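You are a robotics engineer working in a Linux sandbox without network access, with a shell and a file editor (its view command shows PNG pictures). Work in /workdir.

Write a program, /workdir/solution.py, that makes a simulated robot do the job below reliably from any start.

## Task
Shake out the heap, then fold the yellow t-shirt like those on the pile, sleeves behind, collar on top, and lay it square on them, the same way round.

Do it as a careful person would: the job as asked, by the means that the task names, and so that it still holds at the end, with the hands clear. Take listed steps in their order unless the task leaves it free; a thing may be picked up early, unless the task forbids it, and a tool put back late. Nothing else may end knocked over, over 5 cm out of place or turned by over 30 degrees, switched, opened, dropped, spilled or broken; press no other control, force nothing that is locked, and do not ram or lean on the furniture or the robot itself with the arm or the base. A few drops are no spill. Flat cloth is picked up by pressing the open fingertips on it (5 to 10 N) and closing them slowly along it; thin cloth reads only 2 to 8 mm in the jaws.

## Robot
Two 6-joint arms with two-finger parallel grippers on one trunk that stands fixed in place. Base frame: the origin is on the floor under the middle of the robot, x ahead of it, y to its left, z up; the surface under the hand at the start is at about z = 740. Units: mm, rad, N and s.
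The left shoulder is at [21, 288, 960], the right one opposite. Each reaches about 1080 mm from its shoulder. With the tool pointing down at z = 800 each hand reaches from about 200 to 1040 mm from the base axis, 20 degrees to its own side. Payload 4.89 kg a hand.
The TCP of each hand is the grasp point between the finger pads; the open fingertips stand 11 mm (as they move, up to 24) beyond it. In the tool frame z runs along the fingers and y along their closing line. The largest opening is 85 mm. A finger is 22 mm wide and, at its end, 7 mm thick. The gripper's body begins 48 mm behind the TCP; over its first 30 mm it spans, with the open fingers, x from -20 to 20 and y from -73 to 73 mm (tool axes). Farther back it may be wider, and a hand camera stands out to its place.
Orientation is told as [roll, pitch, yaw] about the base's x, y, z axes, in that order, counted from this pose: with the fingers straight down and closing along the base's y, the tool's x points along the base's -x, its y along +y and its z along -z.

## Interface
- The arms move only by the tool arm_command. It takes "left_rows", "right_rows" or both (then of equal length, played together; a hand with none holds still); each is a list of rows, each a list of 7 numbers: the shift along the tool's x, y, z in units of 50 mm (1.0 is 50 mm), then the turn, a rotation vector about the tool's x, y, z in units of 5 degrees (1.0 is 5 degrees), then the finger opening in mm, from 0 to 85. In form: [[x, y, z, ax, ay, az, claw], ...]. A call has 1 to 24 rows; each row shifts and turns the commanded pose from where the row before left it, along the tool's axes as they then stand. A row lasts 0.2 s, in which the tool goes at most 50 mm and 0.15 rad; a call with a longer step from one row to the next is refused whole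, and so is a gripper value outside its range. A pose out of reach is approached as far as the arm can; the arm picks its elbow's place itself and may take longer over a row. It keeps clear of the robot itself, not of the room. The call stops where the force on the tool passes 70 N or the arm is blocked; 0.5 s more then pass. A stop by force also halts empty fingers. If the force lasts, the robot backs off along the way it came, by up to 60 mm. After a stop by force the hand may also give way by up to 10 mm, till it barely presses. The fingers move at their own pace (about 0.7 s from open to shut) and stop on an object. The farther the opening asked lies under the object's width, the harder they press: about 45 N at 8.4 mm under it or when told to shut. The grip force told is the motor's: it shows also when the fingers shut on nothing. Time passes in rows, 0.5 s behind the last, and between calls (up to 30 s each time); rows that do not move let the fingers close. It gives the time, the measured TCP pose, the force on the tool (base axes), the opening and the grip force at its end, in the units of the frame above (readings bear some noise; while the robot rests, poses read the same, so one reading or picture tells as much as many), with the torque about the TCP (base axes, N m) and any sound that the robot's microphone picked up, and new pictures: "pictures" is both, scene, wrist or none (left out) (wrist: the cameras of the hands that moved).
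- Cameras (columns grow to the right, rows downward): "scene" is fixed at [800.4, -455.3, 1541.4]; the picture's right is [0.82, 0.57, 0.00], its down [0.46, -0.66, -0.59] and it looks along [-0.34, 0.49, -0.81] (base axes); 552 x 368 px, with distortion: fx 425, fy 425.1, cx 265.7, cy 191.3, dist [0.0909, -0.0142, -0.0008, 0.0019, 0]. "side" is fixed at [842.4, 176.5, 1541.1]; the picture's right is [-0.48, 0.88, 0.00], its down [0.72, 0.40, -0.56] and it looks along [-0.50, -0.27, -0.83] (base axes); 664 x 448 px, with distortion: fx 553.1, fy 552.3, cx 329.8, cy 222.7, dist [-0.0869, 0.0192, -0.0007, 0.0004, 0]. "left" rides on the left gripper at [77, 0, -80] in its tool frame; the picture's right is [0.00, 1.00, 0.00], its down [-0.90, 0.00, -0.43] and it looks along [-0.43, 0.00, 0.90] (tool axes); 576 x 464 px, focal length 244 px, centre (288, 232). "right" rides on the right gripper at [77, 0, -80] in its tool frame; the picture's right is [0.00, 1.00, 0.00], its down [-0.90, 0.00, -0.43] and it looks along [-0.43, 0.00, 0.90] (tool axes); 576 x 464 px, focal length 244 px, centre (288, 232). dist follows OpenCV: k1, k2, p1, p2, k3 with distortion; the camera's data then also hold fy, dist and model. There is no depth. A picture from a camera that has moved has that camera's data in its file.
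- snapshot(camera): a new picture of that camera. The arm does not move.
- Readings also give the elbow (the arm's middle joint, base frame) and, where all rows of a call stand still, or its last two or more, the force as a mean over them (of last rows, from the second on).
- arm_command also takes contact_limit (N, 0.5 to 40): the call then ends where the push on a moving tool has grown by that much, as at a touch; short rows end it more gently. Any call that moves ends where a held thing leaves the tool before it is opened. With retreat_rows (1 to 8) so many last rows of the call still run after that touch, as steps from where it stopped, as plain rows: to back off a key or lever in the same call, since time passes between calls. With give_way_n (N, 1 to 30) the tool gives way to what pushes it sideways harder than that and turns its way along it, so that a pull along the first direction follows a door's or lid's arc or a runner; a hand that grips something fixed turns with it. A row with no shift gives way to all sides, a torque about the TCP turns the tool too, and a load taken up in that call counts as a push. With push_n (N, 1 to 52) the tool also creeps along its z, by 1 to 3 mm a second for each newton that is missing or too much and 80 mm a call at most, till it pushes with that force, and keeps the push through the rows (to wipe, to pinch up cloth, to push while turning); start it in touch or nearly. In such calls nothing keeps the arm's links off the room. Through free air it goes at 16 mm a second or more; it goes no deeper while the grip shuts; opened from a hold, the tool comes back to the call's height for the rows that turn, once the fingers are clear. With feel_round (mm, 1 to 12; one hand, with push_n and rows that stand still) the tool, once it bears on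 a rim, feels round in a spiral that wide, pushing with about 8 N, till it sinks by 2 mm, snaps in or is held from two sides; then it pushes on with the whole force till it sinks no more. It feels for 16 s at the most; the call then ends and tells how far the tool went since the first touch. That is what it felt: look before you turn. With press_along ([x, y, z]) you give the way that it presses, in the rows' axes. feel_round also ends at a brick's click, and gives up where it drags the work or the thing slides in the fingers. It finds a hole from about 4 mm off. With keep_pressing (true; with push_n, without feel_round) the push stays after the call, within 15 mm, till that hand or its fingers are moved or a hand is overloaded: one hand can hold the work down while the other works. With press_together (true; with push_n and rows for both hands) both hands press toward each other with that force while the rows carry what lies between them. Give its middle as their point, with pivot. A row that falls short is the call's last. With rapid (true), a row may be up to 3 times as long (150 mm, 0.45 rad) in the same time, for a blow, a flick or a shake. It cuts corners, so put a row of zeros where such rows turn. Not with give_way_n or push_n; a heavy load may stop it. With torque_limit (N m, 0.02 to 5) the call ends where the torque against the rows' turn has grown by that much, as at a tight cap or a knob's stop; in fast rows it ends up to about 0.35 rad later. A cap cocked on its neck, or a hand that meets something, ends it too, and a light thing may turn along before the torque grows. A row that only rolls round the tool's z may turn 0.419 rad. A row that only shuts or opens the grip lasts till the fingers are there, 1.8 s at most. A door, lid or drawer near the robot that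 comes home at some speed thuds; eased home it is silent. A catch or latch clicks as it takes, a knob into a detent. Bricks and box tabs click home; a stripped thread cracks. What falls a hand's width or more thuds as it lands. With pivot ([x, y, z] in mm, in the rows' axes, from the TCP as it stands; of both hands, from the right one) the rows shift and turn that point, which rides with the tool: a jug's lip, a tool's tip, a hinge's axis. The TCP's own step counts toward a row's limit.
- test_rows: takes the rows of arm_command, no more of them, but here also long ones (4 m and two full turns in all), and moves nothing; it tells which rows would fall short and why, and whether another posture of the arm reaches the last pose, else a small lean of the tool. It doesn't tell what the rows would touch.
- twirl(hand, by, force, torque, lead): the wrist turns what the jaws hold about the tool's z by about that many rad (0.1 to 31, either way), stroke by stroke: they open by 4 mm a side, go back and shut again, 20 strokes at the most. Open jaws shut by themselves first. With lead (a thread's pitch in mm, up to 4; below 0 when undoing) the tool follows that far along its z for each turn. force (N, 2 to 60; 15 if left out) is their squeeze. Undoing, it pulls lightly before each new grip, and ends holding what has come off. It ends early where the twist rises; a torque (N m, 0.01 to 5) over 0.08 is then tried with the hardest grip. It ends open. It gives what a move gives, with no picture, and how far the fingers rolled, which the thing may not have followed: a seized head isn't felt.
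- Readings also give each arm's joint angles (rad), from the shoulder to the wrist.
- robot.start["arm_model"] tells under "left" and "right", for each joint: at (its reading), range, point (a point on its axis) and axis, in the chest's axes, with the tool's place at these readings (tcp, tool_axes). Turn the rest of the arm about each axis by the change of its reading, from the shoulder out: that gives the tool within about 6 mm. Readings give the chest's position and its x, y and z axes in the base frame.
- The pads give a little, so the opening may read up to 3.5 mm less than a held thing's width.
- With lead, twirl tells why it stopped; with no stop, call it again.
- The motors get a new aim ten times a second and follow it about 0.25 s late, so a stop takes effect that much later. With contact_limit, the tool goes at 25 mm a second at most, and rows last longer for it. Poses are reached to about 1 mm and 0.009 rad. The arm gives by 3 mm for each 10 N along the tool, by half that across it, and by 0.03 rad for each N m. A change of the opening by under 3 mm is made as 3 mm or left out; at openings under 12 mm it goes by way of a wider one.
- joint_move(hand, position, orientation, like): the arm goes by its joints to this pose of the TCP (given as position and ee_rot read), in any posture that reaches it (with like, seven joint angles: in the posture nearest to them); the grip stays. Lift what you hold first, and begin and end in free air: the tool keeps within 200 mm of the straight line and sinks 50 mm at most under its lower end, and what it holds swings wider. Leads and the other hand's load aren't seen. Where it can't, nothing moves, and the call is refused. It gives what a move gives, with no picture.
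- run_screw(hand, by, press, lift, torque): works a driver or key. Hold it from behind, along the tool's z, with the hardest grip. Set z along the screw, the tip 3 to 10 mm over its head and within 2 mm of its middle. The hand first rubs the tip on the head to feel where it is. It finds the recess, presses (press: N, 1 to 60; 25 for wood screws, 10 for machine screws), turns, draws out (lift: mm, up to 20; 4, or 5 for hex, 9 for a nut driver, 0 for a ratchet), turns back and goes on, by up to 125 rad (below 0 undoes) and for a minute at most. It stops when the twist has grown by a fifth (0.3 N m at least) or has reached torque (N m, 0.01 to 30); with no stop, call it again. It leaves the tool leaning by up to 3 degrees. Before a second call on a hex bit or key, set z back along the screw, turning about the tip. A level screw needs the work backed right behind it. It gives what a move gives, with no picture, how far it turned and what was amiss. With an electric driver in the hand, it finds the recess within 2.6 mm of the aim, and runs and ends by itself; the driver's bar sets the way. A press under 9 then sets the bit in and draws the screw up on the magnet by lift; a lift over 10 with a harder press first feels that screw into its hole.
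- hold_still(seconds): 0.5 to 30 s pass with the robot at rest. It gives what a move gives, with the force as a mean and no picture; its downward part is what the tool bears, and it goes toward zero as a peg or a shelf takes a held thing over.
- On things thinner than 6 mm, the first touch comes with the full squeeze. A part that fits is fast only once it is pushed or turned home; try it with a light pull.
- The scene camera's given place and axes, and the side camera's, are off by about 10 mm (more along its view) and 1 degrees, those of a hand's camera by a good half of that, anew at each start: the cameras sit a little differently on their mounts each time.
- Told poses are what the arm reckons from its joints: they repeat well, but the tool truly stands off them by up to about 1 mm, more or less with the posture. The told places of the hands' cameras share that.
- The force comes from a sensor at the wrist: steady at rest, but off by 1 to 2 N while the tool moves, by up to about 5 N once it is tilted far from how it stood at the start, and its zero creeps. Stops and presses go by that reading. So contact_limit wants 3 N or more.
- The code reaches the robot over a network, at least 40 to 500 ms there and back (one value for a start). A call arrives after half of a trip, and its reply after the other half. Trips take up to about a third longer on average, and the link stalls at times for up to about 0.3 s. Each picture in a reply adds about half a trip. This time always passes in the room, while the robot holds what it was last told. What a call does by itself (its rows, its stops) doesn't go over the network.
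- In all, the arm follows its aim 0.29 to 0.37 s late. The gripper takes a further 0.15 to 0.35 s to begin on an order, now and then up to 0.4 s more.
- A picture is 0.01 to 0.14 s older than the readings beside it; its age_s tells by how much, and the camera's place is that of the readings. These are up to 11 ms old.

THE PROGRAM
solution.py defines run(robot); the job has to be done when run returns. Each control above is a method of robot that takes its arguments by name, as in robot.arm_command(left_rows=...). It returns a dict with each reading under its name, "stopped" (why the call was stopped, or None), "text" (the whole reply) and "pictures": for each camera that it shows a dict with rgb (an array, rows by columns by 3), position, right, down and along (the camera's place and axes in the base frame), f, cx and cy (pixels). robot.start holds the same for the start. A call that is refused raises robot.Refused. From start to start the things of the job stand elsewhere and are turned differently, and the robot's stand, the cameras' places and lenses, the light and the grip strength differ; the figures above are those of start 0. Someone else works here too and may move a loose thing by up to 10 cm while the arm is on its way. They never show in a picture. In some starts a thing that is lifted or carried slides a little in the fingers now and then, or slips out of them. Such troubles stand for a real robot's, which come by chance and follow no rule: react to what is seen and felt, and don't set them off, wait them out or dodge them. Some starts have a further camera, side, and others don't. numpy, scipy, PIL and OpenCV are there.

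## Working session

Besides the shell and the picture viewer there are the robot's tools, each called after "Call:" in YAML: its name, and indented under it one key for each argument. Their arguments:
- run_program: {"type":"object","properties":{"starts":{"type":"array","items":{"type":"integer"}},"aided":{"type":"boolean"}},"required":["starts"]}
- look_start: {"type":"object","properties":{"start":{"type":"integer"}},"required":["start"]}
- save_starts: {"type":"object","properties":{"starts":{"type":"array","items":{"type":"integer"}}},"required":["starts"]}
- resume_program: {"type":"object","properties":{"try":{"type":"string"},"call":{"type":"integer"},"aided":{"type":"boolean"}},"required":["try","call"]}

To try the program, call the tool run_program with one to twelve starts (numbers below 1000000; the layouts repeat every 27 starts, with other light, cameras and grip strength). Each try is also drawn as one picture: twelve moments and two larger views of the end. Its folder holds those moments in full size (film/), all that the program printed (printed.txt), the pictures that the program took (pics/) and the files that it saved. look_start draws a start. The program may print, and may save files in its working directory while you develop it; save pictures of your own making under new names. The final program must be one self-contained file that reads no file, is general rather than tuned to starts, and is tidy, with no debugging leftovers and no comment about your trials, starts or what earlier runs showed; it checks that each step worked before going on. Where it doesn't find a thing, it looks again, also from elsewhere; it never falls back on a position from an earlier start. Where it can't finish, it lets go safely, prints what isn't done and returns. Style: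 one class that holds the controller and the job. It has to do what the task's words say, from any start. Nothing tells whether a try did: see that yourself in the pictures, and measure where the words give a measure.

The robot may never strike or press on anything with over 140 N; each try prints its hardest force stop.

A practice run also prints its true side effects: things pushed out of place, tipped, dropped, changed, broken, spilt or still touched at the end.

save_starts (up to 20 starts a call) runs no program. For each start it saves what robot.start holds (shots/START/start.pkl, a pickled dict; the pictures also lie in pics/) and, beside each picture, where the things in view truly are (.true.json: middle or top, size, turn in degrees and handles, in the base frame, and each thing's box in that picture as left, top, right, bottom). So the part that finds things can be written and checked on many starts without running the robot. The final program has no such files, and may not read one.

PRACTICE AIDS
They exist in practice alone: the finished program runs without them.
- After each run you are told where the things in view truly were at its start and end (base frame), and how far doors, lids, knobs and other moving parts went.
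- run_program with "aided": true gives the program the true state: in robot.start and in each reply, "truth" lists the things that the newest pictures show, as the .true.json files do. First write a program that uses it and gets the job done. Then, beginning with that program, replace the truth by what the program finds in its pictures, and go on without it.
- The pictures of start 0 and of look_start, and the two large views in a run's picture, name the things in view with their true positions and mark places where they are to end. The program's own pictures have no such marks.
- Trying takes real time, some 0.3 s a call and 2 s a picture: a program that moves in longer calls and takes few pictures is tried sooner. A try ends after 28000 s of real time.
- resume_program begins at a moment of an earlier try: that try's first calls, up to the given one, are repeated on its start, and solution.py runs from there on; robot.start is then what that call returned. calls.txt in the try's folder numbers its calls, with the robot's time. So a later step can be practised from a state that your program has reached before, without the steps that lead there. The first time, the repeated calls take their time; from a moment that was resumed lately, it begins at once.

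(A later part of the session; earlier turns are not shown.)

```bash
cd /workdir; ls; ls dev src; wc -l src/main.py
```

```text
dev
pics
runs
shots
solution.py
src
start0
tmp
dev:
base.py
cal.py
e1.py
e2.py
e3.py
e4.py
e5.py
e6.py
exp.py
fitarm.py
fitarm2.py
fitarm3.py
fitarm4.py
fitarm5.py
kin.py
last.sh
layouts.pkl
mock.py
mont.py
off.py
p1.py
p2.py
t_vis.py
v10.py
view.py
wrap.py
x1.py
x2.py
x3.py

src:
main.py
main_v1.py
1233 src/main.py
```

```bash
cd /workdir; sed -n 1,480p src/main.py
```

```text
"""Shake out a heaped T-shirt, fold it, and lay it on the pile of folded shirts.

Lengths are in mm and angles in rad.
A pose is [x, y, z, yaw, lean x, lean y, opening], told for the tips of the shut fingers.
A station is a pose with an eighth number: how far the hand may lean from it to stay in reach.
A track is the list of stations that one hand goes through.
A frame is [x, y, heading]; a shirt's frame lies mid-hem (or mid-fold) and heads for the collar.
"""
import itertools
import warnings

import cv2
import numpy as np
from scipy import ndimage
from scipy.optimize import least_squares
from scipy.spatial.distance import cdist
from scipy.spatial.transform import Rotation

HANDS = ('left', 'right')
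SIDE = {'left': 1, 'right': -1}
BASE = {hand: np.array([60.0, 420.0 * SIDE[hand], 960.0]) for hand in HANDS}
PARK = {hand: np.array([430.0, 560.0 * SIDE[hand], 1060, 0, 0, 0, 85]) for hand in HANDS}
UP = np.array([0.0, 0.0, 1.0])
POINTING_DOWN = np.diag([-1.0, 1.0, -1.0])
FINGERTIP = 24.0
HAND_BALLS = np.array([
    (0, 0, -16, 24), (0, 0, -49, 32), (0, 35, -84, 30), (0, -35, -84, 30), (77, 0, -109, 28),
    (-48, 0, -124, 26), (0, 0, -124, 44), (0, 0, -164, 44), (0, 0, -214, 46), (0, 0, -266, 48),
    (0, 0, -314, 46)], float)
LEANS = np.array([(0.0, 0.0)] + [
    (size * np.cos(turn), size * np.sin(turn))
    for size, count in ((0.2, 8), (0.4, 8), (0.6, 12), (0.85, 12), (1.1, 12))
    for turn in np.arange(count) * 2 * np.pi / count])
PRESSED, LANDING, FREE = 0.0, 0.45, 1.0
FINGERS_IN_PICTURE = np.array([
    (0, 335), (90, 325), (145, 262), (230, 262), (240, 330), (228, 392), (348, 392), (336, 330),
    (346, 262), (431, 262), (486, 325), (576, 335), (576, 464), (0, 464)])

TABLE = 740.0
CRUISE = 140.0
CELL = 2.0
PALE_BAND = cv2.getStructuringElement(cv2.MORPH_ELLIPSE, (13, 13))

HALF_WIDTH = 154.0
LENGTH = 436.0
CUFF = np.array([320.0, 210.0])
HEM_EDGES = [[(110, HALF_WIDTH), (0, HALF_WIDTH), (0, -HALF_WIDTH), (110, -HALF_WIDTH)]]
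BODY_EDGES = [[(220, HALF_WIDTH + 4), (0, HALF_WIDTH), (0, -HALF_WIDTH), (220, -HALF_WIDTH - 4)]]
FLAT_OUTLINE = [(0, HALF_WIDTH), CUFF, (LENGTH, 50), (LENGTH, -50), CUFF * (1, -1), (0, -HALF_WIDTH)]

JAW = 36.0
CORNER_INSET = 18.0
HEM_INSET = -2.0
CUFF_INSET = 8.0
SHOULDER_INSET = 10.0
SHOULDER_HOLD = 74.0
SHOULDER_LANDING = 10.0
CUFF_SPAN = 400.0
ARC = ((0.2, 0.26), (0.55, 0.3), (0.85, 0.13))
SWEEP = (45.0, 6.0, 0.0)
LAND_LEAN = 0.4
SLIDE_COST = 5.0
SLIDE_PUSH = 4.0
SCOOP_JAW = 46.0
SCOOP_LEAN = 0.8
SCOOP_DEPTH = 50.0
SCOOP_HOLD = 38.0
CLIMB = ((222, 62), (162, 88), (78, 78), (33, 48), (0, 16))
MAX_LAYS = 5
SHAKES = 3
SETTLE = 2.0


def wrap(angle):
    return (angle + np.pi) % (2 * np.pi) - np.pi


def heading(vector):
    return np.arctan2(vector[..., 1], vector[..., 0])


def direction(angle):
    return np.stack([np.cos(angle), np.sin(angle)], -1)


def length(vector):
    return np.linalg.norm(vector, axis=-1)


def turned(points, angle):
    x, y = np.moveaxis(np.asarray(points, float), -1, 0)
    cos, sin = np.cos(angle), np.sin(angle)
    return np.stack([x * cos - y * sin, x * sin + y * cos], -1)


def to_world(frame, points):
    return frame[..., :2] + turned(points, frame[..., 2])


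def to_frame(frame, points):
    return turned(points - frame[:2], -frame[2])


def dotted(lines, spacing):
    """Points about `spacing` apart along each of these polylines."""
    pieces = [np.linspace(a, b, int(length(b - a) / spacing) + 1, endpoint=False)
              for line in lines for a, b in zip(np.array(line[:-1]), np.array(line[1:]))]
    return np.vstack(pieces)


def grid_around(centre, reach, cell):
    steps = np.arange(-reach, reach, cell)
    return np.stack(np.meshgrid(centre[0] + steps, centre[1] + steps), -1)


def leaning(lean):
    return Rotation.from_rotvec(np.c_[lean[:, 1], -lean[:, 0], np.zeros(len(lean))])


def tool_axes(poses):
    yaw = Rotation.from_rotvec(np.outer(poses[:, 3], UP))
    return (leaning(poses[:, 4:6]) * yaw).as_matrix() @ POINTING_DOWN


class ShirtFolder:
    """Drives the two arms and does the job."""

    def __init__(self, robot):
        self.robot = robot
        self.state = robot.start
        self.pose = {hand: PARK[hand].copy() for hand in HANDS}
        self.mounts = {hand: np.zeros(6) for hand in HANDS}
        self.edges = np.zeros((0, 3))
        self.walls = np.zeros((0, 3))
        self.pile = None
        self.shirt_place = None
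        self.random = np.random.default_rng(0)
        self.read_poses()

    # ------------------------------------------------------------------ the arms and their room

    def arm(self, hand, poses):
        """For each pose: the arm's margin to its limits and the room, and balls that cover it."""
        base, side = BASE[hand], SIDE[hand]
        axes = tool_axes(poses)
        wrist = poses[:, :3] - (242 + FINGERTIP) * axes[:, :, 2]
        away = (wrist - base)[:, :2]
        swing = heading(away) + side * np.arcsin(np.minimum(134 / length(away), 1))
        outward = np.c_[direction(swing), np.zeros(len(poses))]
        across = np.cross(UP, outward)
        link = np.cross(axes[:, :, 2], across)
        link /= length(link)[:, None]
        joint = wrist - 100 * link
        radius, rise = ((joint - base) * outward).sum(1), joint[:, 2] - base[2]
        span = np.hypot(radius, rise)
        bend = np.arccos(np.clip((425 ** 2 + span ** 2 - 392 ** 2) / (850 * span), -1, 1))
        pitch = (np.arctan2(rise, radius) + bend)[:, None]
        upper = 425 * (np.cos(pitch) * outward + np.sin(pitch) * UP)
        offset = side * across
        forearm, elbow = joint + 127 * offset, base + upper + 7 * offset
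        centres = [poses[:, :3] + axes @ ball[:3] for ball in HAND_BALLS]
        centres += [joint, joint - 45 * link, joint + 63 * offset, forearm, forearm + 35 * offset]
        centres += [forearm + (elbow - forearm) * part for part in (0.2, 0.4, 0.6, 0.8, 1)]
        centres += [base + 138 * offset + upper * part for part in (0.2, 0.4, 0.6, 0.8, 1)]
        sizes = np.r_[HAND_BALLS[:, 3], 48, 46, 46, 50, 48, 45, 45, 45, 50, 60, 55, 55, 55, 55, 60]
        centres = np.stack(centres, 1)
        near, size = centres[:, :16], sizes[:16]
        roll = np.arctan2((axes[:, :, 1] * link).sum(1), -(axes[:, :, 0] * link).sum(1))
        floor = np.full(near.shape[:2], TABLE)
        if self.pile:
            floor[self.from_pile(near[..., :2]) < size] = self.pile['top']
        margins = [
            802 - span, span - 215, radius - 178, 100 * (2.9 - abs(roll)),
            100 * (3.3 - abs(poses[:, 3] - swing)),
            (near[..., 0] - size - np.where(near[..., 2] < 900, 170, 65)).min(1),
            2 * (near[..., 2] - size - floor)[:, 2:].min(1)]
        for wall in self.walls:
            margins.append((wall[2] - 25 - centres[..., :2] @ wall[:2] - sizes).min(1))
        return np.min(margins, 0), np.dstack([centres, np.tile(sizes, (len(poses), 1))])

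    @staticmethod
    def gaps(balls, others):
        """The clearance between each posture of one arm and each posture of the other."""
        a, b = balls.reshape(-1, 4), others.reshape(-1, 4)
        gaps = cdist(a[:, :3], b[:, :3]) - a[:, 3:] - b[:, 3]
        return gaps.reshape(len(balls), -1, len(others), others.shape[1]).min((1, 3))

    def margin(self, paths):
        """The least margin along these paths, to the limits, the room and the other arm."""
        count = len(next(iter(paths.values())))
        (margins, left), (others, right) = [
            self.arm(hand, paths.get(hand, np.tile(self.pose[hand], (count, 1)))) for hand in HANDS]
        gap = min(self.gaps(a[None], b[None])[0, 0] for a, b in zip(left, right))
        return min(margins.min(), others.min(), gap)

    def from_edges(self, points):
        """How far these points lie inside the table's edges."""
        return (self.edges[:, 2] - points @ self.edges[:, :2].T).min(-1)

    def from_pile(self, points):
        """How far these points lie outside the pile."""
        size = self.pile['size']
        beyond = abs(to_frame(self.pile['frame'], points) - (size[0] / 2, 0)) - size / 2
        return length(np.maximum(beyond, 0)) + np.minimum(beyond.max(-1), 0)

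    # ------------------------------------------------------------------ moving

    def read_poses(self):
        """Take the commanded poses from the readings."""
        for hand in HANDS:
            turn = Rotation.from_euler('xyz', self.state[hand + '_ee_rot'])
            fingers = -turn.apply(UP)
            tip = np.array(self.state[hand + '_position']) + FINGERTIP * fingers
            lean = fingers[:2] / np.sinc(np.arccos(min(-fingers[2], 1)) / np.pi)
            yaw = heading((leaning(lean[None]).inv() * turn).apply((1, 0, 0))[0])
            before = self.pose[hand][3]
            self.pose[hand] = np.r_[tip, before + wrap(yaw - before), lean, self.pose[hand][6]]

    def holds(self, hand):
        return self.pose[hand][6] == 0 and 0.9 < self.state[hand + '_finger_gap'] < 40

    def command(self, paths, **options):
        """One call with a row for each pose. Tells whether it ran to its end."""
        for hand, path in paths.items():
            poses = np.vstack([self.pose[hand], path])
            axes = tool_axes(poses)
            back = axes[:-1].transpose(0, 2, 1)
            shifts = back @ np.diff(poses[:, :3] - FINGERTIP * axes[:, :, 2], axis=0)[..., None]
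            turns = Rotation.from_matrix(back @ axes[1:]).as_rotvec()
            rows = np.c_[shifts[..., 0] / 50, np.degrees(turns) / 5, path[:, 6]]
            options[hand + '_rows'] = rows.tolist()
        self.state = self.robot.arm_command(**options)
        self.pose.update({hand: path[-1].copy() for hand, path in paths.items()})
        stopped = self.state['stopped'] or ''
        if not stopped and 'out of reach' not in self.state['text']:
            return True
        self.read_poses()
        if stopped and 'left the tool' not in stopped and 'as was asked' not in stopped:
            raise RuntimeError(stopped)
        return False

    def in_rows(self, ways, step, turn):
        """Cut the hands' ways into rows that they play together."""
        ways = {hand: np.vstack([self.pose[hand], np.array(way)[:, :7]])
                for hand, way in ways.items()}
        moves = np.array([np.diff(way, axis=0) for way in ways.values()])
        turns = abs(moves[..., 3]) + length(moves[..., 4:6])
        counts = np.maximum(length(moves[..., :3]) / step, turns / turn).max(0).astype(int) + 1
        paths = {}
        for hand, way in ways.items():
            paths[hand] = np.vstack([np.linspace(np.r_[a[:6], b[6]], b, count + 1)[1:]
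                                     for a, b, count in zip(way, way[1:], counts)])
        return paths

    def glide(self, ways, step=40, turn=0.14, **options):
        """Go through these poses. If cloth slips out on the way, the hands go on without it."""
        paths = self.in_rows(ways, step, turn)
        if self.margin(paths) < min(-14, self.margin({'left': self.pose['left'][None]}) - 2):
            raise RuntimeError('the way is not clear')
        setbacks = 0
        while len(next(iter(paths.values()))):
            part = {hand: path[:24] for hand, path in paths.items()}
            if self.command(part, **options):
                paths = {hand: path[24:] for hand, path in paths.items()}
                continue
            if 'contact_limit' in options:
                return
            off = sum(length(part[hand][:, :3] - self.pose[hand][:3]) for hand in part)
            rest = {hand: path[off.argmin():] for hand, path in paths.items()}
            setbacks += 1
            if all(length(path[-1, :3] - self.pose[hand][:3]) < 3 * setbacks
                   for hand, path in paths.items()):
                return
            if setbacks > 6:
                raise RuntimeError('a pose was out of reach')
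            if setbacks > 1:
                for hand, path in rest.items():
                    aside = self.pose[hand].copy()
                    aside[:4] += self.random.uniform((-15, -15, 0, -0.2), (15, 15, 20, 0.2))
                    rest[hand] = np.vstack([aside, path])
            paths = self.in_rows(rest, step, turn)

    @staticmethod
    def swing(hand, start, end):
        """Poses on an arc round the arm's base."""
        base, ends = BASE[hand][:2], []
        for pose in (start, end):
            angle = heading(pose[:2] - base)
            ends.append(np.r_[length(pose[:2] - base), angle, pose[2:4], turned(pose[4:6], -angle)])
        way = np.linspace(*ends, 13)[1:]
        return np.c_[base + way[:, :1] * direction(way[:, 1]), way[:, 2:4],
                     turned(way[:, 4:6], way[:, 1]), np.full(len(way), end[6])]

    def travel(self, goals):
        """Take the empty hands to these poses, by turns if need be. A hand with no goal parks."""
        now, goal = dict(self.pose), {**PARK, **{hand: pose[:7] for hand, pose in goals.items()}}
        routes = [[now, goal]]
        routes += [[now, {**now, hand: goal[hand]}, goal] for hand in HANDS]
        routes += [[now, {**now, first: PARK[first]}, PARK, {**PARK, second: goal[second]}, goal]
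                   for first in HANDS for second in HANDS]
        best = (-np.inf, None)
        for route in routes:
            legs = [{hand: self.swing(hand, a[hand], b[hand]) for hand in HANDS}
                    for a, b in zip(route, route[1:])]
            margin = min(self.margin(leg) for leg in legs)
            if margin > best[0] + 2:
                best = (margin, legs)
            if margin > 0:
                break
        for leg in best[1]:
            size = max(length((way[-1] - self.pose[hand])[:6] * (1, 1, 1, 250, 250, 250))
                       for hand, way in leg.items())
            every = 1 if size > 700 else 2 if size > 300 else 4
            self.glide({hand: way[every - 1::every] for hand, way in leg.items()}, 90, 0.35,
                       rapid=True)

    def pinch(self, plan):
        """Go to the plan's first stations and pinch up the cloth at its second ones."""
        self.travel({hand: track[0] for hand, track in plan.items()})
        self.glide({hand: track[[0, 1]] for hand, track in plan.items()})
        rows = {hand: np.tile(self.pose[hand], (4, 1)) for hand in plan}
        for path in rows.values():
            path[-1, 6] = 0
        self.command(rows, push_n=7)
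        self.read_poses()
        for hand in plan:
            self.pose[hand][2] -= 2
        if all(self.holds(hand) for hand in plan):
            return True
        self.glide({hand: [np.r_[self.pose[hand][:6], JAW]] for hand in plan})
        self.glide({hand: track[:1] for hand, track in plan.items()})
        return False

    def set_down(self, plan, step=35):
        """Carry the cloth through the plan; its last two stations wipe the held edge flat."""
        self.glide({hand: track[:-2] for hand, track in plan.items()}, step)
        held = all(self.holds(hand) for hand in plan)
        self.glide({hand: [np.r_[track[-3, :6], track[-2, 6]]] for hand, track in plan.items()})
        self.glide({hand: track[-2:-1] for hand, track in plan.items()}, 15)
        self.glide({hand: track[-1:] for hand, track in plan.items()})
        return held

    def slide(self, plan):
        """Press the fingertips on the cloth and take it along over the table."""
        self.travel({hand: track[0] for hand, track in plan.items()})
        self.glide({hand: track[1:2] for hand, track in plan.items()})
        paths = self.in_rows({hand: track[[1, 1, 1, 1, 2, 3, 4]] for hand, track in plan.items()},
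                             30, 0.14)
        self.command({hand: path[:24] for hand, path in paths.items()}, push_n=SLIDE_PUSH)
        self.read_poses()
        self.glide({hand: [self.pose[hand] + np.eye(7)[2] * CRUISE] for hand in plan})

    def let_go(self):
        """Lower whatever is held, open the hands and lift them clear."""
        self.read_poses()
        for opening, height in ((None, CRUISE), (JAW, None), (JAW, CRUISE)):
            ways = {}
            for hand in HANDS:
                pose = self.pose[hand].copy()
                if opening is None and self.holds(hand):
                    pose[2] = min(pose[2], TABLE + height)
                elif opening and height:
                    pose[2] = max(pose[2], TABLE + height)
                elif opening:
                    pose[6] = max(pose[6], opening)
                ways[hand] = [pose]
            try:
                self.command({hand: path[:24]
                              for hand, path in self.in_rows(ways, 30, 0.14).items()})
            except (RuntimeError, self.robot.Refused) as trouble:
                print('While letting go:', trouble)

    # ------------------------------------------------------------------ planning

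    def postures(self, hand, track):
        """The ways that a hand may lean at each station, cheapest first, or None."""
        track = track.copy()
        outward = heading(track[0, :2] - BASE[hand][:2])
        track[:, 3] += outward + wrap(track[0, 3] - outward) - track[0, 3]
        rolls = (abs(LEANS[:, 1]) < 1e-6) & (length(LEANS) < 0.7)
        station, lean = np.nonzero((track[:, 7:] > PRESSED) | rolls)
        poses = track[station, :7]
        poses[:, 4:6] += turned(LEANS[lean], poses[:, 3])
        margins, balls = self.arm(hand, poses)
        costs = (length(LEANS[lean]) / np.maximum(track[station, 7], 0.35)) ** 2
        costs += np.maximum(0, 1 - margins / 25)
        usable = (margins > 0) & (length(poses[:, 4:6]) < 1.2)
        choices = []
        for index in range(len(track)):
            found = np.flatnonzero(usable & (station == index))
            if not len(found):
                return None
            found = found[np.argsort(costs[found])[:16]]
            choices.append((costs[found], poses[found], balls[found]))
        return choices

    def pair_up(self, choices):
        """The cheapest postures, station by station, that keep the arms apart."""
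        total, poses = 0, []
        for station in zip(*choices):
            costs, picks = station[0][0], [0] * len(station)
            if len(station) == 2:
                (own, _, balls), (other, _, others) = station
                costs = own[:1] + other[:1]
                if self.gaps(balls[:1], others[:1])[0, 0] < 30:
                    gaps = self.gaps(balls, others)
                    costs = own[:, None] + other + np.maximum(0, 1 - gaps / 30)
                    costs[gaps < 4] = np.inf
                    picks = np.unravel_index(costs.argmin(), costs.shape)
            total += costs.min()
            if total == np.inf:
                return np.inf, None
            poses.append([choice[1][pick] for choice, pick in zip(station, picks)])
        return total, np.array(poses).transpose(1, 0, 2)

    def arrange(self, tracks, turns=2, hands=None):
        """Share tracks out to the hands, each turned as suits it best: (cost, plan)."""
        best = (np.inf, None)
        for order in [hands] if hands else itertools.permutations(HANDS, len(tracks)):
            options = []
            for hand, track in zip(order, tracks):
                found = []
                for turn in np.arange(turns) * 2 * np.pi / turns:
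                    choices = self.postures(hand, track + np.eye(8)[3] * turn)
                    if choices:
                        extra = 1.5 * np.sin(turn) ** 2
                        found.append((sum(c[0][0] for c in choices) + extra, extra, choices))
                options.append(sorted(found, key=lambda option: option[0])[:3])
                if not found:
                    break
            for option in itertools.product(*options):
                least, extra, choices = zip(*option)
                if sum(least) < best[0]:
                    cost, poses = self.pair_up(choices)
                    if cost + sum(extra) < best[0]:
                        best = (cost + sum(extra), dict(zip(order, poses)))
        return best

    @staticmethod
    def track(start, way, stations):
        """A track along `way`; each station is (distance, height, lean, opening, freedom)."""
        distance, height, lean, opening, freedom = np.array(stations, float).T
        return np.c_[start + np.outer(distance, way), TABLE + height,
                     np.full(len(height), heading(np.array(way)) + np.pi / 2),
                     -np.outer(lean, way), opening, freedom]

    @staticmethod
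    def placed(frame, tracks):
        tracks = np.array(tracks)
        tracks[..., :2] = to_world(frame, tracks[..., :2])
        tracks[..., 3] += frame[2]
        tracks[..., 4:6] = turned(tracks[..., 4:6], frame[2])
        return tracks

    @staticmethod
    def pick_up(floor=0, opening=JAW):
        return [(0, CRUISE, 0, opening, PRESSED), (0, floor + 5, 0, opening, PRESSED)]

    @staticmethod
    def put_down(distance, floor=0, opening=22):
        return [(distance, floor + 11, LAND_LEAN, 0, LANDING),
                (distance + SWEEP[0], floor + SWEEP[1], SWEEP[2], opening, LANDING),
                (distance + SWEEP[0], floor + CRUISE, SWEEP[2], opening, FREE)]

    def fold_track(self, start, way, distance, floor):
        """Take an edge over a low arc and put it down that far along `way`."""
        arc = [(distance * along, 8 + floor * along + distance * up, LAND_LEAN * along, 0, FREE)
               for along, up in ARC]
        return self.track(start, way, self.pick_up() + arc + self.put_down(distance, floor))

    def side_fold(self, side, corner=None, cuff=None):
        """Tracks in the shirt's frame that fold one side and its sleeve onto the back."""
        corner = (18, side * HALF_WIDTH) if corner is None else corner
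        cuff = CUFF * (1, side) if cuff is None else cuff
        crease = self.pile['size'][1] / 2
        return np.array([
            self.fold_track(point, (0, -side), 2 * (side * point[1] - crease) - JAW / 2 - 12, floor)
            for point, floor in ((corner, 4), (cuff, 10))])

    def top_fold(self, shoulders=(LENGTH - 22,) * 2, hems=(0, 0)):
```

```bash
cd /workdir; sed -n 480,860p src/main.py
```

```text
    def top_fold(self, shoulders=(LENGTH - 22,) * 2, hems=(0, 0)):
        """Tracks in the shirt's frame that bring the shoulders over onto the hem."""
        return np.array([
            self.fold_track((shoulder - SHOULDER_INSET, side * SHOULDER_HOLD), (-1, 0),
                            shoulder - SHOULDER_INSET - hem - SHOULDER_LANDING, 8)
            for side, shoulder, hem in zip((1, -1), shoulders, hems)])

    def packet_frame(self, frame):
        """Where the top fold will leave the folded shirt."""
        return np.r_[to_world(frame, (self.pile['size'][0] - 22, 0)), frame[2] + np.pi]

    def lay_tracks(self, offsets, drop):
        """Tracks in the frame of the held edge that lay hanging cloth out behind the hands."""
        stations = [(-drop - 20, drop, 0, 0, FREE), (90 - drop, drop + 30, 0, 0, FREE),
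                    (-drop / 2, drop * 0.46, 0.1, 0, FREE), (-70, 48, LAND_LEAN, 0, FREE)]
        return np.array([self.track((0, offset), (-1, 0), stations + self.put_down(-15))
                         for offset in offsets])

    def lifted(self, grips, onward, spin):
        """Put before `onward` the stations that pinch at `grips` and turn by `spin` on the way."""
        start, end = grips[:, :2].mean(0), onward[:, 0, :2].mean(0)
        tracks = []
        for grip, rest in zip(grips, onward):
            way = direction(grip[2])
            rise = rest[0, 2] - TABLE
            track = self.track(grip[:2], way, self.pick_up(*grip[3:]) + [
                (0, max(rise * up, grip[3] + 90), 0, 0, FREE) for up in (0.3, 0.8, 1, 1)])
            for station, part in zip(track[2:], (0, 0.25, 0.5, 0.75)):
                station[:2] = start + (end - start) * part
                station[:2] += turned(grip[:2] - start, spin * part)
                station[3] += spin * part
            rest = rest.copy()
            rest[:, 3] = track[0, 3] + spin
            tracks.append(np.vstack([track, rest]))
        return np.array(tracks)

    def pile_hand(self):
        return min(HANDS, key=lambda hand: length(self.pile['frame'][:2] - BASE[hand][:2]))

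    @staticmethod
    def gripping(frames, heights, leans, openings, skew=0.0, roll=1):
        """Poses of a slanting hand that has the fold of a shirt in these frames in its jaws."""
        pointing = frames[:, 2] + skew
        return np.c_[to_world(frames, (SCOOP_HOLD, 0)), TABLE + heights, pointing + roll * np.pi / 2,
                     leans[:, None] * direction(pointing), openings]

    def scoop(self, frame, floor=0):
        """Frames, heights and openings that work a finger in under the fold and grip it."""
        slant = (SCOOP_JAW / 2 + 7) * np.sin(SCOOP_LEAN) - 2
        depths = np.array([-8, -8, SCOOP_DEPTH, SCOOP_DEPTH]) - SCOOP_HOLD
        frames = np.c_[to_world(frame, np.c_[depths, np.zeros(4)]), np.full(4, frame[2])]
        return frames, floor + np.array([CRUISE, slant, slant, 13]), [SCOOP_JAW] * 3 + [0]

    def slanted(self, hand, frames, heights, openings, skew, roll):
        """The poses for these, each as near to the usual slant as is in reach: (cost, poses)."""
        leans, count = SCOOP_LEAN + np.array([0, 0.15, -0.15, 0.3, -0.3, -0.45, -0.6]), len(frames)
        poses = np.array([self.gripping(frames, heights, np.full(count, lean), openings, skew, roll)
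                          for lean in leans])
        outward = heading(poses[0, 0, :2] - BASE[hand][:2])
        poses[..., 3] += outward + wrap(poses[0, 0, 3] - outward) - poses[0, 0, 3]
        margins = self.arm(hand, poses.reshape(-1, 7))[0].reshape(len(leans), count)
        costs = ((leans[:, None] - SCOOP_LEAN) / 0.45) ** 2 + np.maximum(0, 0.3 - margins / 50)
        costs[margins < -6] = costs[1:, 1:4] = np.inf
        return costs.min(0).sum(), poses[costs.argmin(0), np.arange(count)]

    def ways_behind_pile(self, hand, frame, goal):
        """Ways to slide the folded shirt from one frame to another, likely ones first."""
        size = self.pile['size']
        half = np.array([size[0] / 2, 0])
        first, last = [np.r_[to_world(end, half), end[2]] for end in (frame, goal)]
        knots = np.linspace(first, last, 4) + np.zeros((4000, 1, 1))
        spins = wrap(last[2] - first[2]) + 2 * np.pi * self.random.integers(-1, 2, len(knots))
        knots[..., 2] = first[2] + np.outer(spins, np.linspace(0, 1, 4))
        knots[:, 1:3] += (self.random.normal(size=(len(knots), 2, 3)) * (170, 170, 0.9)
                          * self.random.uniform(0.1, 1, (len(knots), 1, 1)))
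        knots = knots[abs(spins) < 4.5]
        shares = np.array([np.interp(np.linspace(0, 3, 16)[1:], range(4), row) for row in np.eye(4)])
        ways = np.einsum('nkd,ks->nsd', knots, shares)
        ways[..., :2] = to_world(ways, -half)
        outline = dotted([np.array([(0, 1), (2, 1), (2, -1), (0, -1), (0, 1)]) * size / 2], 100)
        points = to_world(ways[:, :, None], outline)
        room = np.minimum(self.from_edges(points) + 15, self.from_pile(points) - 10).min((1, 2))
        wrists = length(to_world(ways, (SCOOP_HOLD - 190, 0)) - BASE[hand][:2])
        costs = length(np.diff(points, axis=1)).mean(2).sum(1) / 200
        costs += (np.maximum(0, np.maximum(wrists - 860, 220 - wrists)) / 100).sum(1)
        costs += np.maximum(0, 1 - room / 25)
        order = [index for index in np.argsort(costs)[:1500] if room[index] > 0][:25]
        return zip(costs[order], ways[order])

    def plan_stacking(self, frame):
        """One hand scoops up the fold, slides it behind the pile and draws it up onto that."""
        hand, pile, top = self.pile_hand(), self.pile['frame'], self.pile['top'] - TABLE
        along, above = np.array(CLIMB + ((0, 20), (-50, 20), (-55, 120)), float).T
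        climb = np.c_[to_world(pile, np.c_[along, 0 * along]), np.full(len(along), pile[2])]
        start, dips, jaws = self.scoop(frame)
        best = (np.inf, None)
        for behind in (38, 22):
            goal = np.r_[to_world(pile, (self.pile['size'][0] + behind, 0)), pile[2]]
            for effort, way in self.ways_behind_pile(hand, frame, goal):
                frames = np.vstack([start, way, climb + (0, 0, way[-1, 2] - pile[2])])
                apart = self.from_pile(to_world(way, (SCOOP_HOLD, 0)))
                heights = np.r_[dips, np.interp(apart, (70, 170), (top + 14, 13)), top + above]
                openings = np.r_[jaws, np.zeros(len(way) + len(CLIMB)), 30, 30, 30]
                for skew, roll in itertools.product((0, 0.4, -0.4, 0.75, -0.75), (1, -1)):
                    cost = effort + 4 * skew ** 2 + (38 - behind) / 16
                    if cost < best[0]:
                        extra, poses = self.slanted(hand, frames, heights, openings, skew, roll)
                        if cost + extra < best[0]:
                            best = (cost + extra, poses)
        return best

    def side_cost(self, frame, side):
        return self.arrange(self.placed(frame, self.side_fold(side)))[0]

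    def top_cost(self, frame):
        """How awkward the top fold is in this frame, and the scooping up after it."""
        scoop = self.scoop(self.packet_frame(frame))
        cost = min(self.slanted(self.pile_hand(), *scoop, 0, roll)[0] for roll in (1, -1))
        return cost + self.arrange(self.placed(frame, self.top_fold()))[0] if cost < np.inf else cost

    def folding_cost(self, frame):
        """How awkward it is to fold a shirt that lies flat in this frame."""
        first, second = sorted(self.side_cost(frame, side) for side in (1, -1))
        if first == np.inf:
            return first
        return first + min(second, 2 * SLIDE_COST) + min(self.top_cost(frame), 2 * SLIDE_COST)

    @staticmethod
    def strain(frames, tracks, orders=(HANDS, HANDS[::-1])):
        """A rough measure, for each frame, of how far from easy reach these tracks lie."""
        points = to_world(frames[:, None, None], tracks[..., :2])
        return np.min([sum((((length(points[:, k] - BASE[hand][:2]) - 620) / 260) ** 4).mean(1)
                           for k, hand in enumerate(order)) for order in orders], 0)

    def room_for(self, frames, outline):
        points = to_world(frames[:, None], dotted([outline + outline[:1]], 90))
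        return np.minimum(self.from_edges(points), self.from_pile(points) - 30).min(1)

    def plan_slide(self, frame, folded_side):
        """Plan how to slide the shirt to where its next fold is easier: (goal, plan), or None."""
        half = self.pile['size'][1] / 2
        if folded_side:
            outline = [(0, half), (LENGTH, half), CUFF * (1, -1), (0, -HALF_WIDTH)]
            outline, presses = list(np.array(outline) * (1, folded_side)), folded_side * (half - 22)
            tracks = self.side_fold(-folded_side)
        else:
            outline, presses = [(0, half), (LENGTH, half), (LENGTH, -half), (0, -half)], 0
            tracks = self.top_fold()

        def cost_at(goal):
            if not folded_side:
                return self.top_cost(goal)
            cost = self.side_cost(goal, -folded_side)
            return cost + min(self.top_cost(goal), 2 * SLIDE_COST) if cost < np.inf else cost

        best = (cost_at(frame) - SLIDE_COST, None)
        presses = np.array([(28, presses), (LENGTH - 45, presses)])
        shifts = np.arange(-270, 271, 30)
        moves = np.stack(np.meshgrid(shifts, shifts, np.radians(range(-70, 71, 10))), -1)
        middle = np.r_[to_world(frame, (LENGTH / 2, 0)), frame[2]]
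        ways = middle + moves.reshape(-1, 1, 3) * np.linspace(0, 1, 4)[:, None]
        ways[..., :2] = to_world(ways, (-LENGTH / 2, 0))
        steps = to_frame(frame, to_world(ways[:, -1:], presses)) - presses
        sizes = length(steps).max(1) / 80
        room = np.minimum(self.room_for(ways[:, -1], outline), self.room_for(ways[:, 2], outline))
        usable = (room > 5) & ((folded_side * steps[..., 1]).min(1) > -15)
        ranks = sizes + self.strain(ways[:, -1], tracks[:, [1, 5]]) + 1000 * ~usable
        for index in np.argsort(ranks)[:min(150, usable.sum())]:
            way = ways[index, [0, 0, 1, 2, 3]]
            cost = sizes[index] + (cost_at(way[-1]) if sizes[index] < best[0] else np.inf)
            if cost < best[0]:
                extra, plan = self.arrange([
                    np.c_[to_world(way, press), TABLE + np.array([CRUISE, 12, 12, 12, 12]), way[:, 2],
                          np.tile((0, 0, 12, 0.6), (5, 1))] for press in presses], 4)
                if cost + extra / 2 < best[0]:
                    best = (cost + extra / 2, (way[-1], plan))
        return best[1]

    def plan_lay(self, grips, flips, by_hem, to_fold):
        """Choose hands for the grips and a place to lay the shirt out that suits the next step."""
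        span = length(grips[0, :2] - grips[-1, :2]) if by_hem else CUFF_SPAN
        offsets = np.array([0.5, -0.5] if len(grips) == 2 else [0]) * span
        drop = LENGTH + 25 if by_hem else 410
        lays = [self.lay_tracks(offsets * (-1 if flip else 1), drop) for flip in flips]
        outline = FLAT_OUTLINE if by_hem else [(0, 215), (340, 170), (340, -170), (0, -215)]
        hem = np.array([self.track((0 if by_hem else 265, side * 140), (1, 0), self.pick_up())
                        for side in (1, -1)])
        frames = np.stack(np.meshgrid(np.arange(210, 1100, 25), np.arange(-700, 800, 25),
                                      np.arange(36) * np.pi / 18), -1).reshape(-1, 3)
        frames = frames[self.from_edges(frames[:, :2]) > 15]
        frames = frames[self.room_for(frames, list(lays[0][:, 1, :2])) > 10]
        room = self.room_for(frames, outline)
        frames, cramped = frames[room > 10], np.maximum(0, 1 - room[room > 10] / 50) * 3
        if to_fold:
            strains = np.sort([self.strain(frames, self.side_fold(side)[:, [1, 5]])
                               for side in (1, -1)], 0)
            later = strains[0] + np.minimum(strains[1], SLIDE_COST) + np.minimum(
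                self.strain(frames, self.top_fold()[:, [1, 5]]), SLIDE_COST)
        else:
            strains = np.sort([self.strain(frames, hem, [order])
                               for order in (HANDS, HANDS[::-1])], 0)
            later = strains[0] + np.minimum(strains[1], SLIDE_COST)

        def next_cost(frame):
            if to_fold:
                return self.folding_cost(frame)
            one, other = sorted(self.arrange(self.placed(frame, hem), 2, order)[0]
                                for order in (HANDS, HANDS[::-1]))
            return 2 * one + min(2 * other, 2 * SLIDE_COST)

        best = (np.inf, None)
        for hands in itertools.permutations(HANDS, len(grips)):
            effort, pinch = self.arrange([self.track(grip[:2], direction(grip[2]), self.pick_up())
                                          for grip in grips], 2 if by_hem else 8, hands)
            if pinch is None:
                continue
            held = grips.copy()
            held[:, 2] = [track[0, 3] - np.pi / 2 for track in pinch.values()]
            ranks = np.array([cramped + later + self.strain(frames, lay[:, [0, 4]], [hands]) / 2
                              for lay in lays])
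            ranks += self.random.uniform(0, 1.5, ranks.shape)
            found = 0
            for flat in np.argsort(ranks, axis=None)[:300]:
                which, index = np.unravel_index(flat, ranks.shape)
                onward = self.placed(frames[index], lays[which])
                line = heading(onward[0, 0, :2] - onward[-1, 0, :2])
                tracks = self.lifted(held, onward, wrap(line - heading(held[0, :2] - held[-1, :2])))
                cost, plan = self.arrange(tracks, 2, hands)
                found += plan is not None
                cost = cost / 2 + cramped[index]
                if cost < best[0]:
                    cost += next_cost(frames[index])
                if cost < best[0]:
                    best = (cost, dict(plan=plan, tracks=tracks, frame=frames[index], cost=cost))
                if found > 40 and best[1]:
                    break
        return best[1]

    # ------------------------------------------------------------------ seeing

    def picture(self, hand):
        """A picture from a hand's camera, white-balanced, with the fingers blanked out."""
        shot = self.robot.snapshot(camera=hand)
        self.state = shot if hand + '_position' in shot else self.state
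        return self.view(hand, shot['pictures'][hand])

    @staticmethod
    def view(hand, picture):
        colour = picture['rgb'].astype(np.float32)
        clear = cv2.fillPoly(np.ones(colour.shape[:2], np.uint8), [FINGERS_IN_PICTURE], 0)
        top = colour.max(2)
        pale = colour[(clear > 0) & (colour.min(2) > 0.78 * top) & (top > 110) & (top < 250)]
        if len(pale) > 500:
            colour /= np.median(pale / pale.mean(1, keepdims=True), 0)
        colour[clear == 0] = np.nan
        return dict(hand=hand, colour=colour, clear=clear, focal=picture['f'],
                    grey=cv2.cvtColor(picture['rgb'], cv2.COLOR_RGB2GRAY),
                    middle=np.array([picture['cx'], picture['cy']]),
                    position=np.array(picture['position'], float),
                    axes=np.c_[picture['right'], picture['down'], picture['along']])

    @staticmethod
    def mounted(view, mount):
        """The camera's place and axes once the error of its mount is taken out."""
        return (view['position'] + view['axes'] @ mount[:3] * 5,
                view['axes'] @ Rotation.from_rotvec(mount[3:] * 0.008).as_matrix())

    def pixels(self, view, points, height):
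        position, axes = self.mounted(view, self.mounts[view['hand']])
        rays = (np.insert(points, 2, height, axis=-1) - position) @ axes
        depth = np.maximum(rays[..., 2:], 1)
        return (rays[..., :2] / depth * view['focal'] + view['middle']).clip(-9999, 9999)

    def from_above(self, views, grid, height):
        """What each view shows on a level grid; NaN where it cannot see."""
        return np.array([
            cv2.remap(view['colour'], self.pixels(view, grid, height).astype(np.float32), None,
                      cv2.INTER_LINEAR, borderValue=(np.nan,) * 3) for view in views])

    @staticmethod
    def hue_and_strength(colour):
        hsv = cv2.cvtColor(np.nan_to_num(colour).astype(np.float32) / 255, cv2.COLOR_RGB2HSV)
        return hsv[..., 0], hsv[..., 1] * (hsv[..., 2] > 0.12)

    def calibrate(self, views):
        """Find how the hand cameras sit, from features that several views share."""
        sift, features = cv2.SIFT_create(500, contrastThreshold=0.015), []
        for view in views:
            spots, descriptors = sift.detectAndCompute(view['grey'], view['clear'])
            rays = (np.array([spot.pt for spot in spots]) + 0.25 - view['middle']) / view['focal']
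            rays = np.c_[rays, np.ones(len(rays))]
            features.append((rays / length(rays)[:, None], descriptors))
        matches = np.array([
            (i, j, *features[i][0][a.queryIdx], *features[j][0][a.trainIdx])
            for i, j in itertools.combinations(range(len(views)), 2)
            for a, b in cv2.BFMatcher().knnMatch(features[i][1], features[j][1], 2)
            if a.distance < 0.72 * b.distance])
        first, second = matches[:, :2].astype(int).T

        def misses(mounts):
            mounts = dict(zip(HANDS, mounts.reshape(2, 6)))
            places, axes = map(np.array, zip(*[self.mounted(v, mounts[v['hand']]) for v in views]))
            a = np.einsum('nij,nj->ni', axes[first], matches[:, 2:5])
            b = np.einsum('nij,nj->ni', axes[second], matches[:, 5:])
            base = places[second] - places[first]
            scale = np.hypot(length(np.cross(base, a)), length(np.cross(base, b)))
            return views[0]['focal'] * (base * np.cross(a, b)).sum(1) / scale

        mounts = np.zeros(12)
        for limit, scale in ((14, 2), (3, 0.7), (1.5, 0.5)):
            keep = abs(misses(mounts)) < limit
            mounts = least_squares(lambda m: np.r_[misses(m)[keep], 0.5 * m], mounts,
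                                   loss='cauchy', f_scale=scale).x
        self.mounts = dict(zip(HANDS, mounts.reshape(2, 6)))

    def find_table(self, grid, layers, inside):
        """Fit a rectangle to the edges that all views see in the same place at table height."""
        light = np.log(layers.mean(3) + 10)
        fall = np.stack([np.nan_to_num(np.nanmedian(np.roll(light, 1, k) - np.roll(light, -1, k), 0))
                         for k in (2, 1)], -1)
        edge = length(fall) > 0.04
        points, weights = grid[edge] - inside, np.minimum(length(fall[edge]) / 0.12, 1)
        normals = fall[edge] / length(fall[edge])[:, None]

        def votes(angle, allowed=True):
            use = (normals @ direction(angle) > 0.94) & allowed
            counts = np.histogram(points[use] @ direction(angle), np.arange(40, 1600, 5),
                                  weights=weights[use])[0]
            return np.convolve(counts, np.ones(3), 'same')

        quarters = np.arange(4) * np.pi / 2
        angles = quarters + max(np.radians(np.arange(0, 90, 0.5)),
                                key=lambda a: sum(votes(a + q).max() for q in quarters))
        outward, distance = direction(angles), np.full(4, 1600.0)
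        for k in (0, 1, 2, 3) * 2:
            between = (points @ outward[[k - 1, k - 3]].T < distance[[k - 1, k - 3]]).all(1)
            count = votes(angles[k], between)
            distance[k] = 42.5 + 5 * count.argmax() if count.max() > 120 else 1600
        self.edges = np.c_[outward, distance + outward @ inside]
        shoulders = np.array([BASE[hand][:2] for hand in HANDS])
        self.walls = self.edges[self.edges[:, 2] > (outward @ shoulders.T).max(1) + 260]

    def survey(self, views):
        """Find the table and, roughly, the pile and the heap. Gives the pile's place or None."""
        self.calibrate(views)
        grid = grid_around((700, 0), 1100, 5.0)
        layers = self.from_above(views, grid, TABLE)
        hue, strength = self.hue_and_strength(np.nanmedian(layers, 0))

        def densest(mask):
            share = cv2.blur(mask.astype(np.float32), (36, 36))
            return grid.reshape(-1, 2)[share.argmax()] if share.max() > 0.12 else None

        pile = densest((abs(hue - 210) < 30) & (strength > 0.2))
        if pile is not None:
            self.find_table(grid, layers, pile)
            self.shirt_place = densest((strength > 0.28) & (self.from_edges(grid) > 10)
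                                       & (length(grid - pile) > 230))
        return pile

    def look_around(self):
        """Look over the room with both hands until the pile and the heap are found."""
        views = [self.view(hand, self.robot.start['pictures'][hand]) for hand in HANDS]
        middle = (self.pose['left'][1] + self.pose['right'][1]) / 2
        for shift in (0, -200, 200):
            across = dict(left=min(middle + shift + 220, 450), right=middle + shift - 220)
            across['right'] = min(across['right'], across['left'] - 400)
            for x, z, yaw, lean in ((520, 1156, 0, 0), (560, 1156, 0.87, 0.26),
                                    (560, 1156, -0.87, 0.26), (590, 1000, 0, -0.35)):
                self.travel({hand: np.r_[x, across[hand], z, yaw, lean * direction(yaw), 85]
                             for hand in HANDS})
                self.robot.hold_still(seconds=0.5)
                views += [self.picture(hand) for hand in HANDS]
            pile = self.survey(views)
            if pile is not None and self.shirt_place is not None and self.find_pile(pile):
                return
        raise RuntimeError('the heap and the pile were not both found')

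    def look_at(self, place):
        """Two views of this place from above, taken from opposite sides."""
        options = []
```

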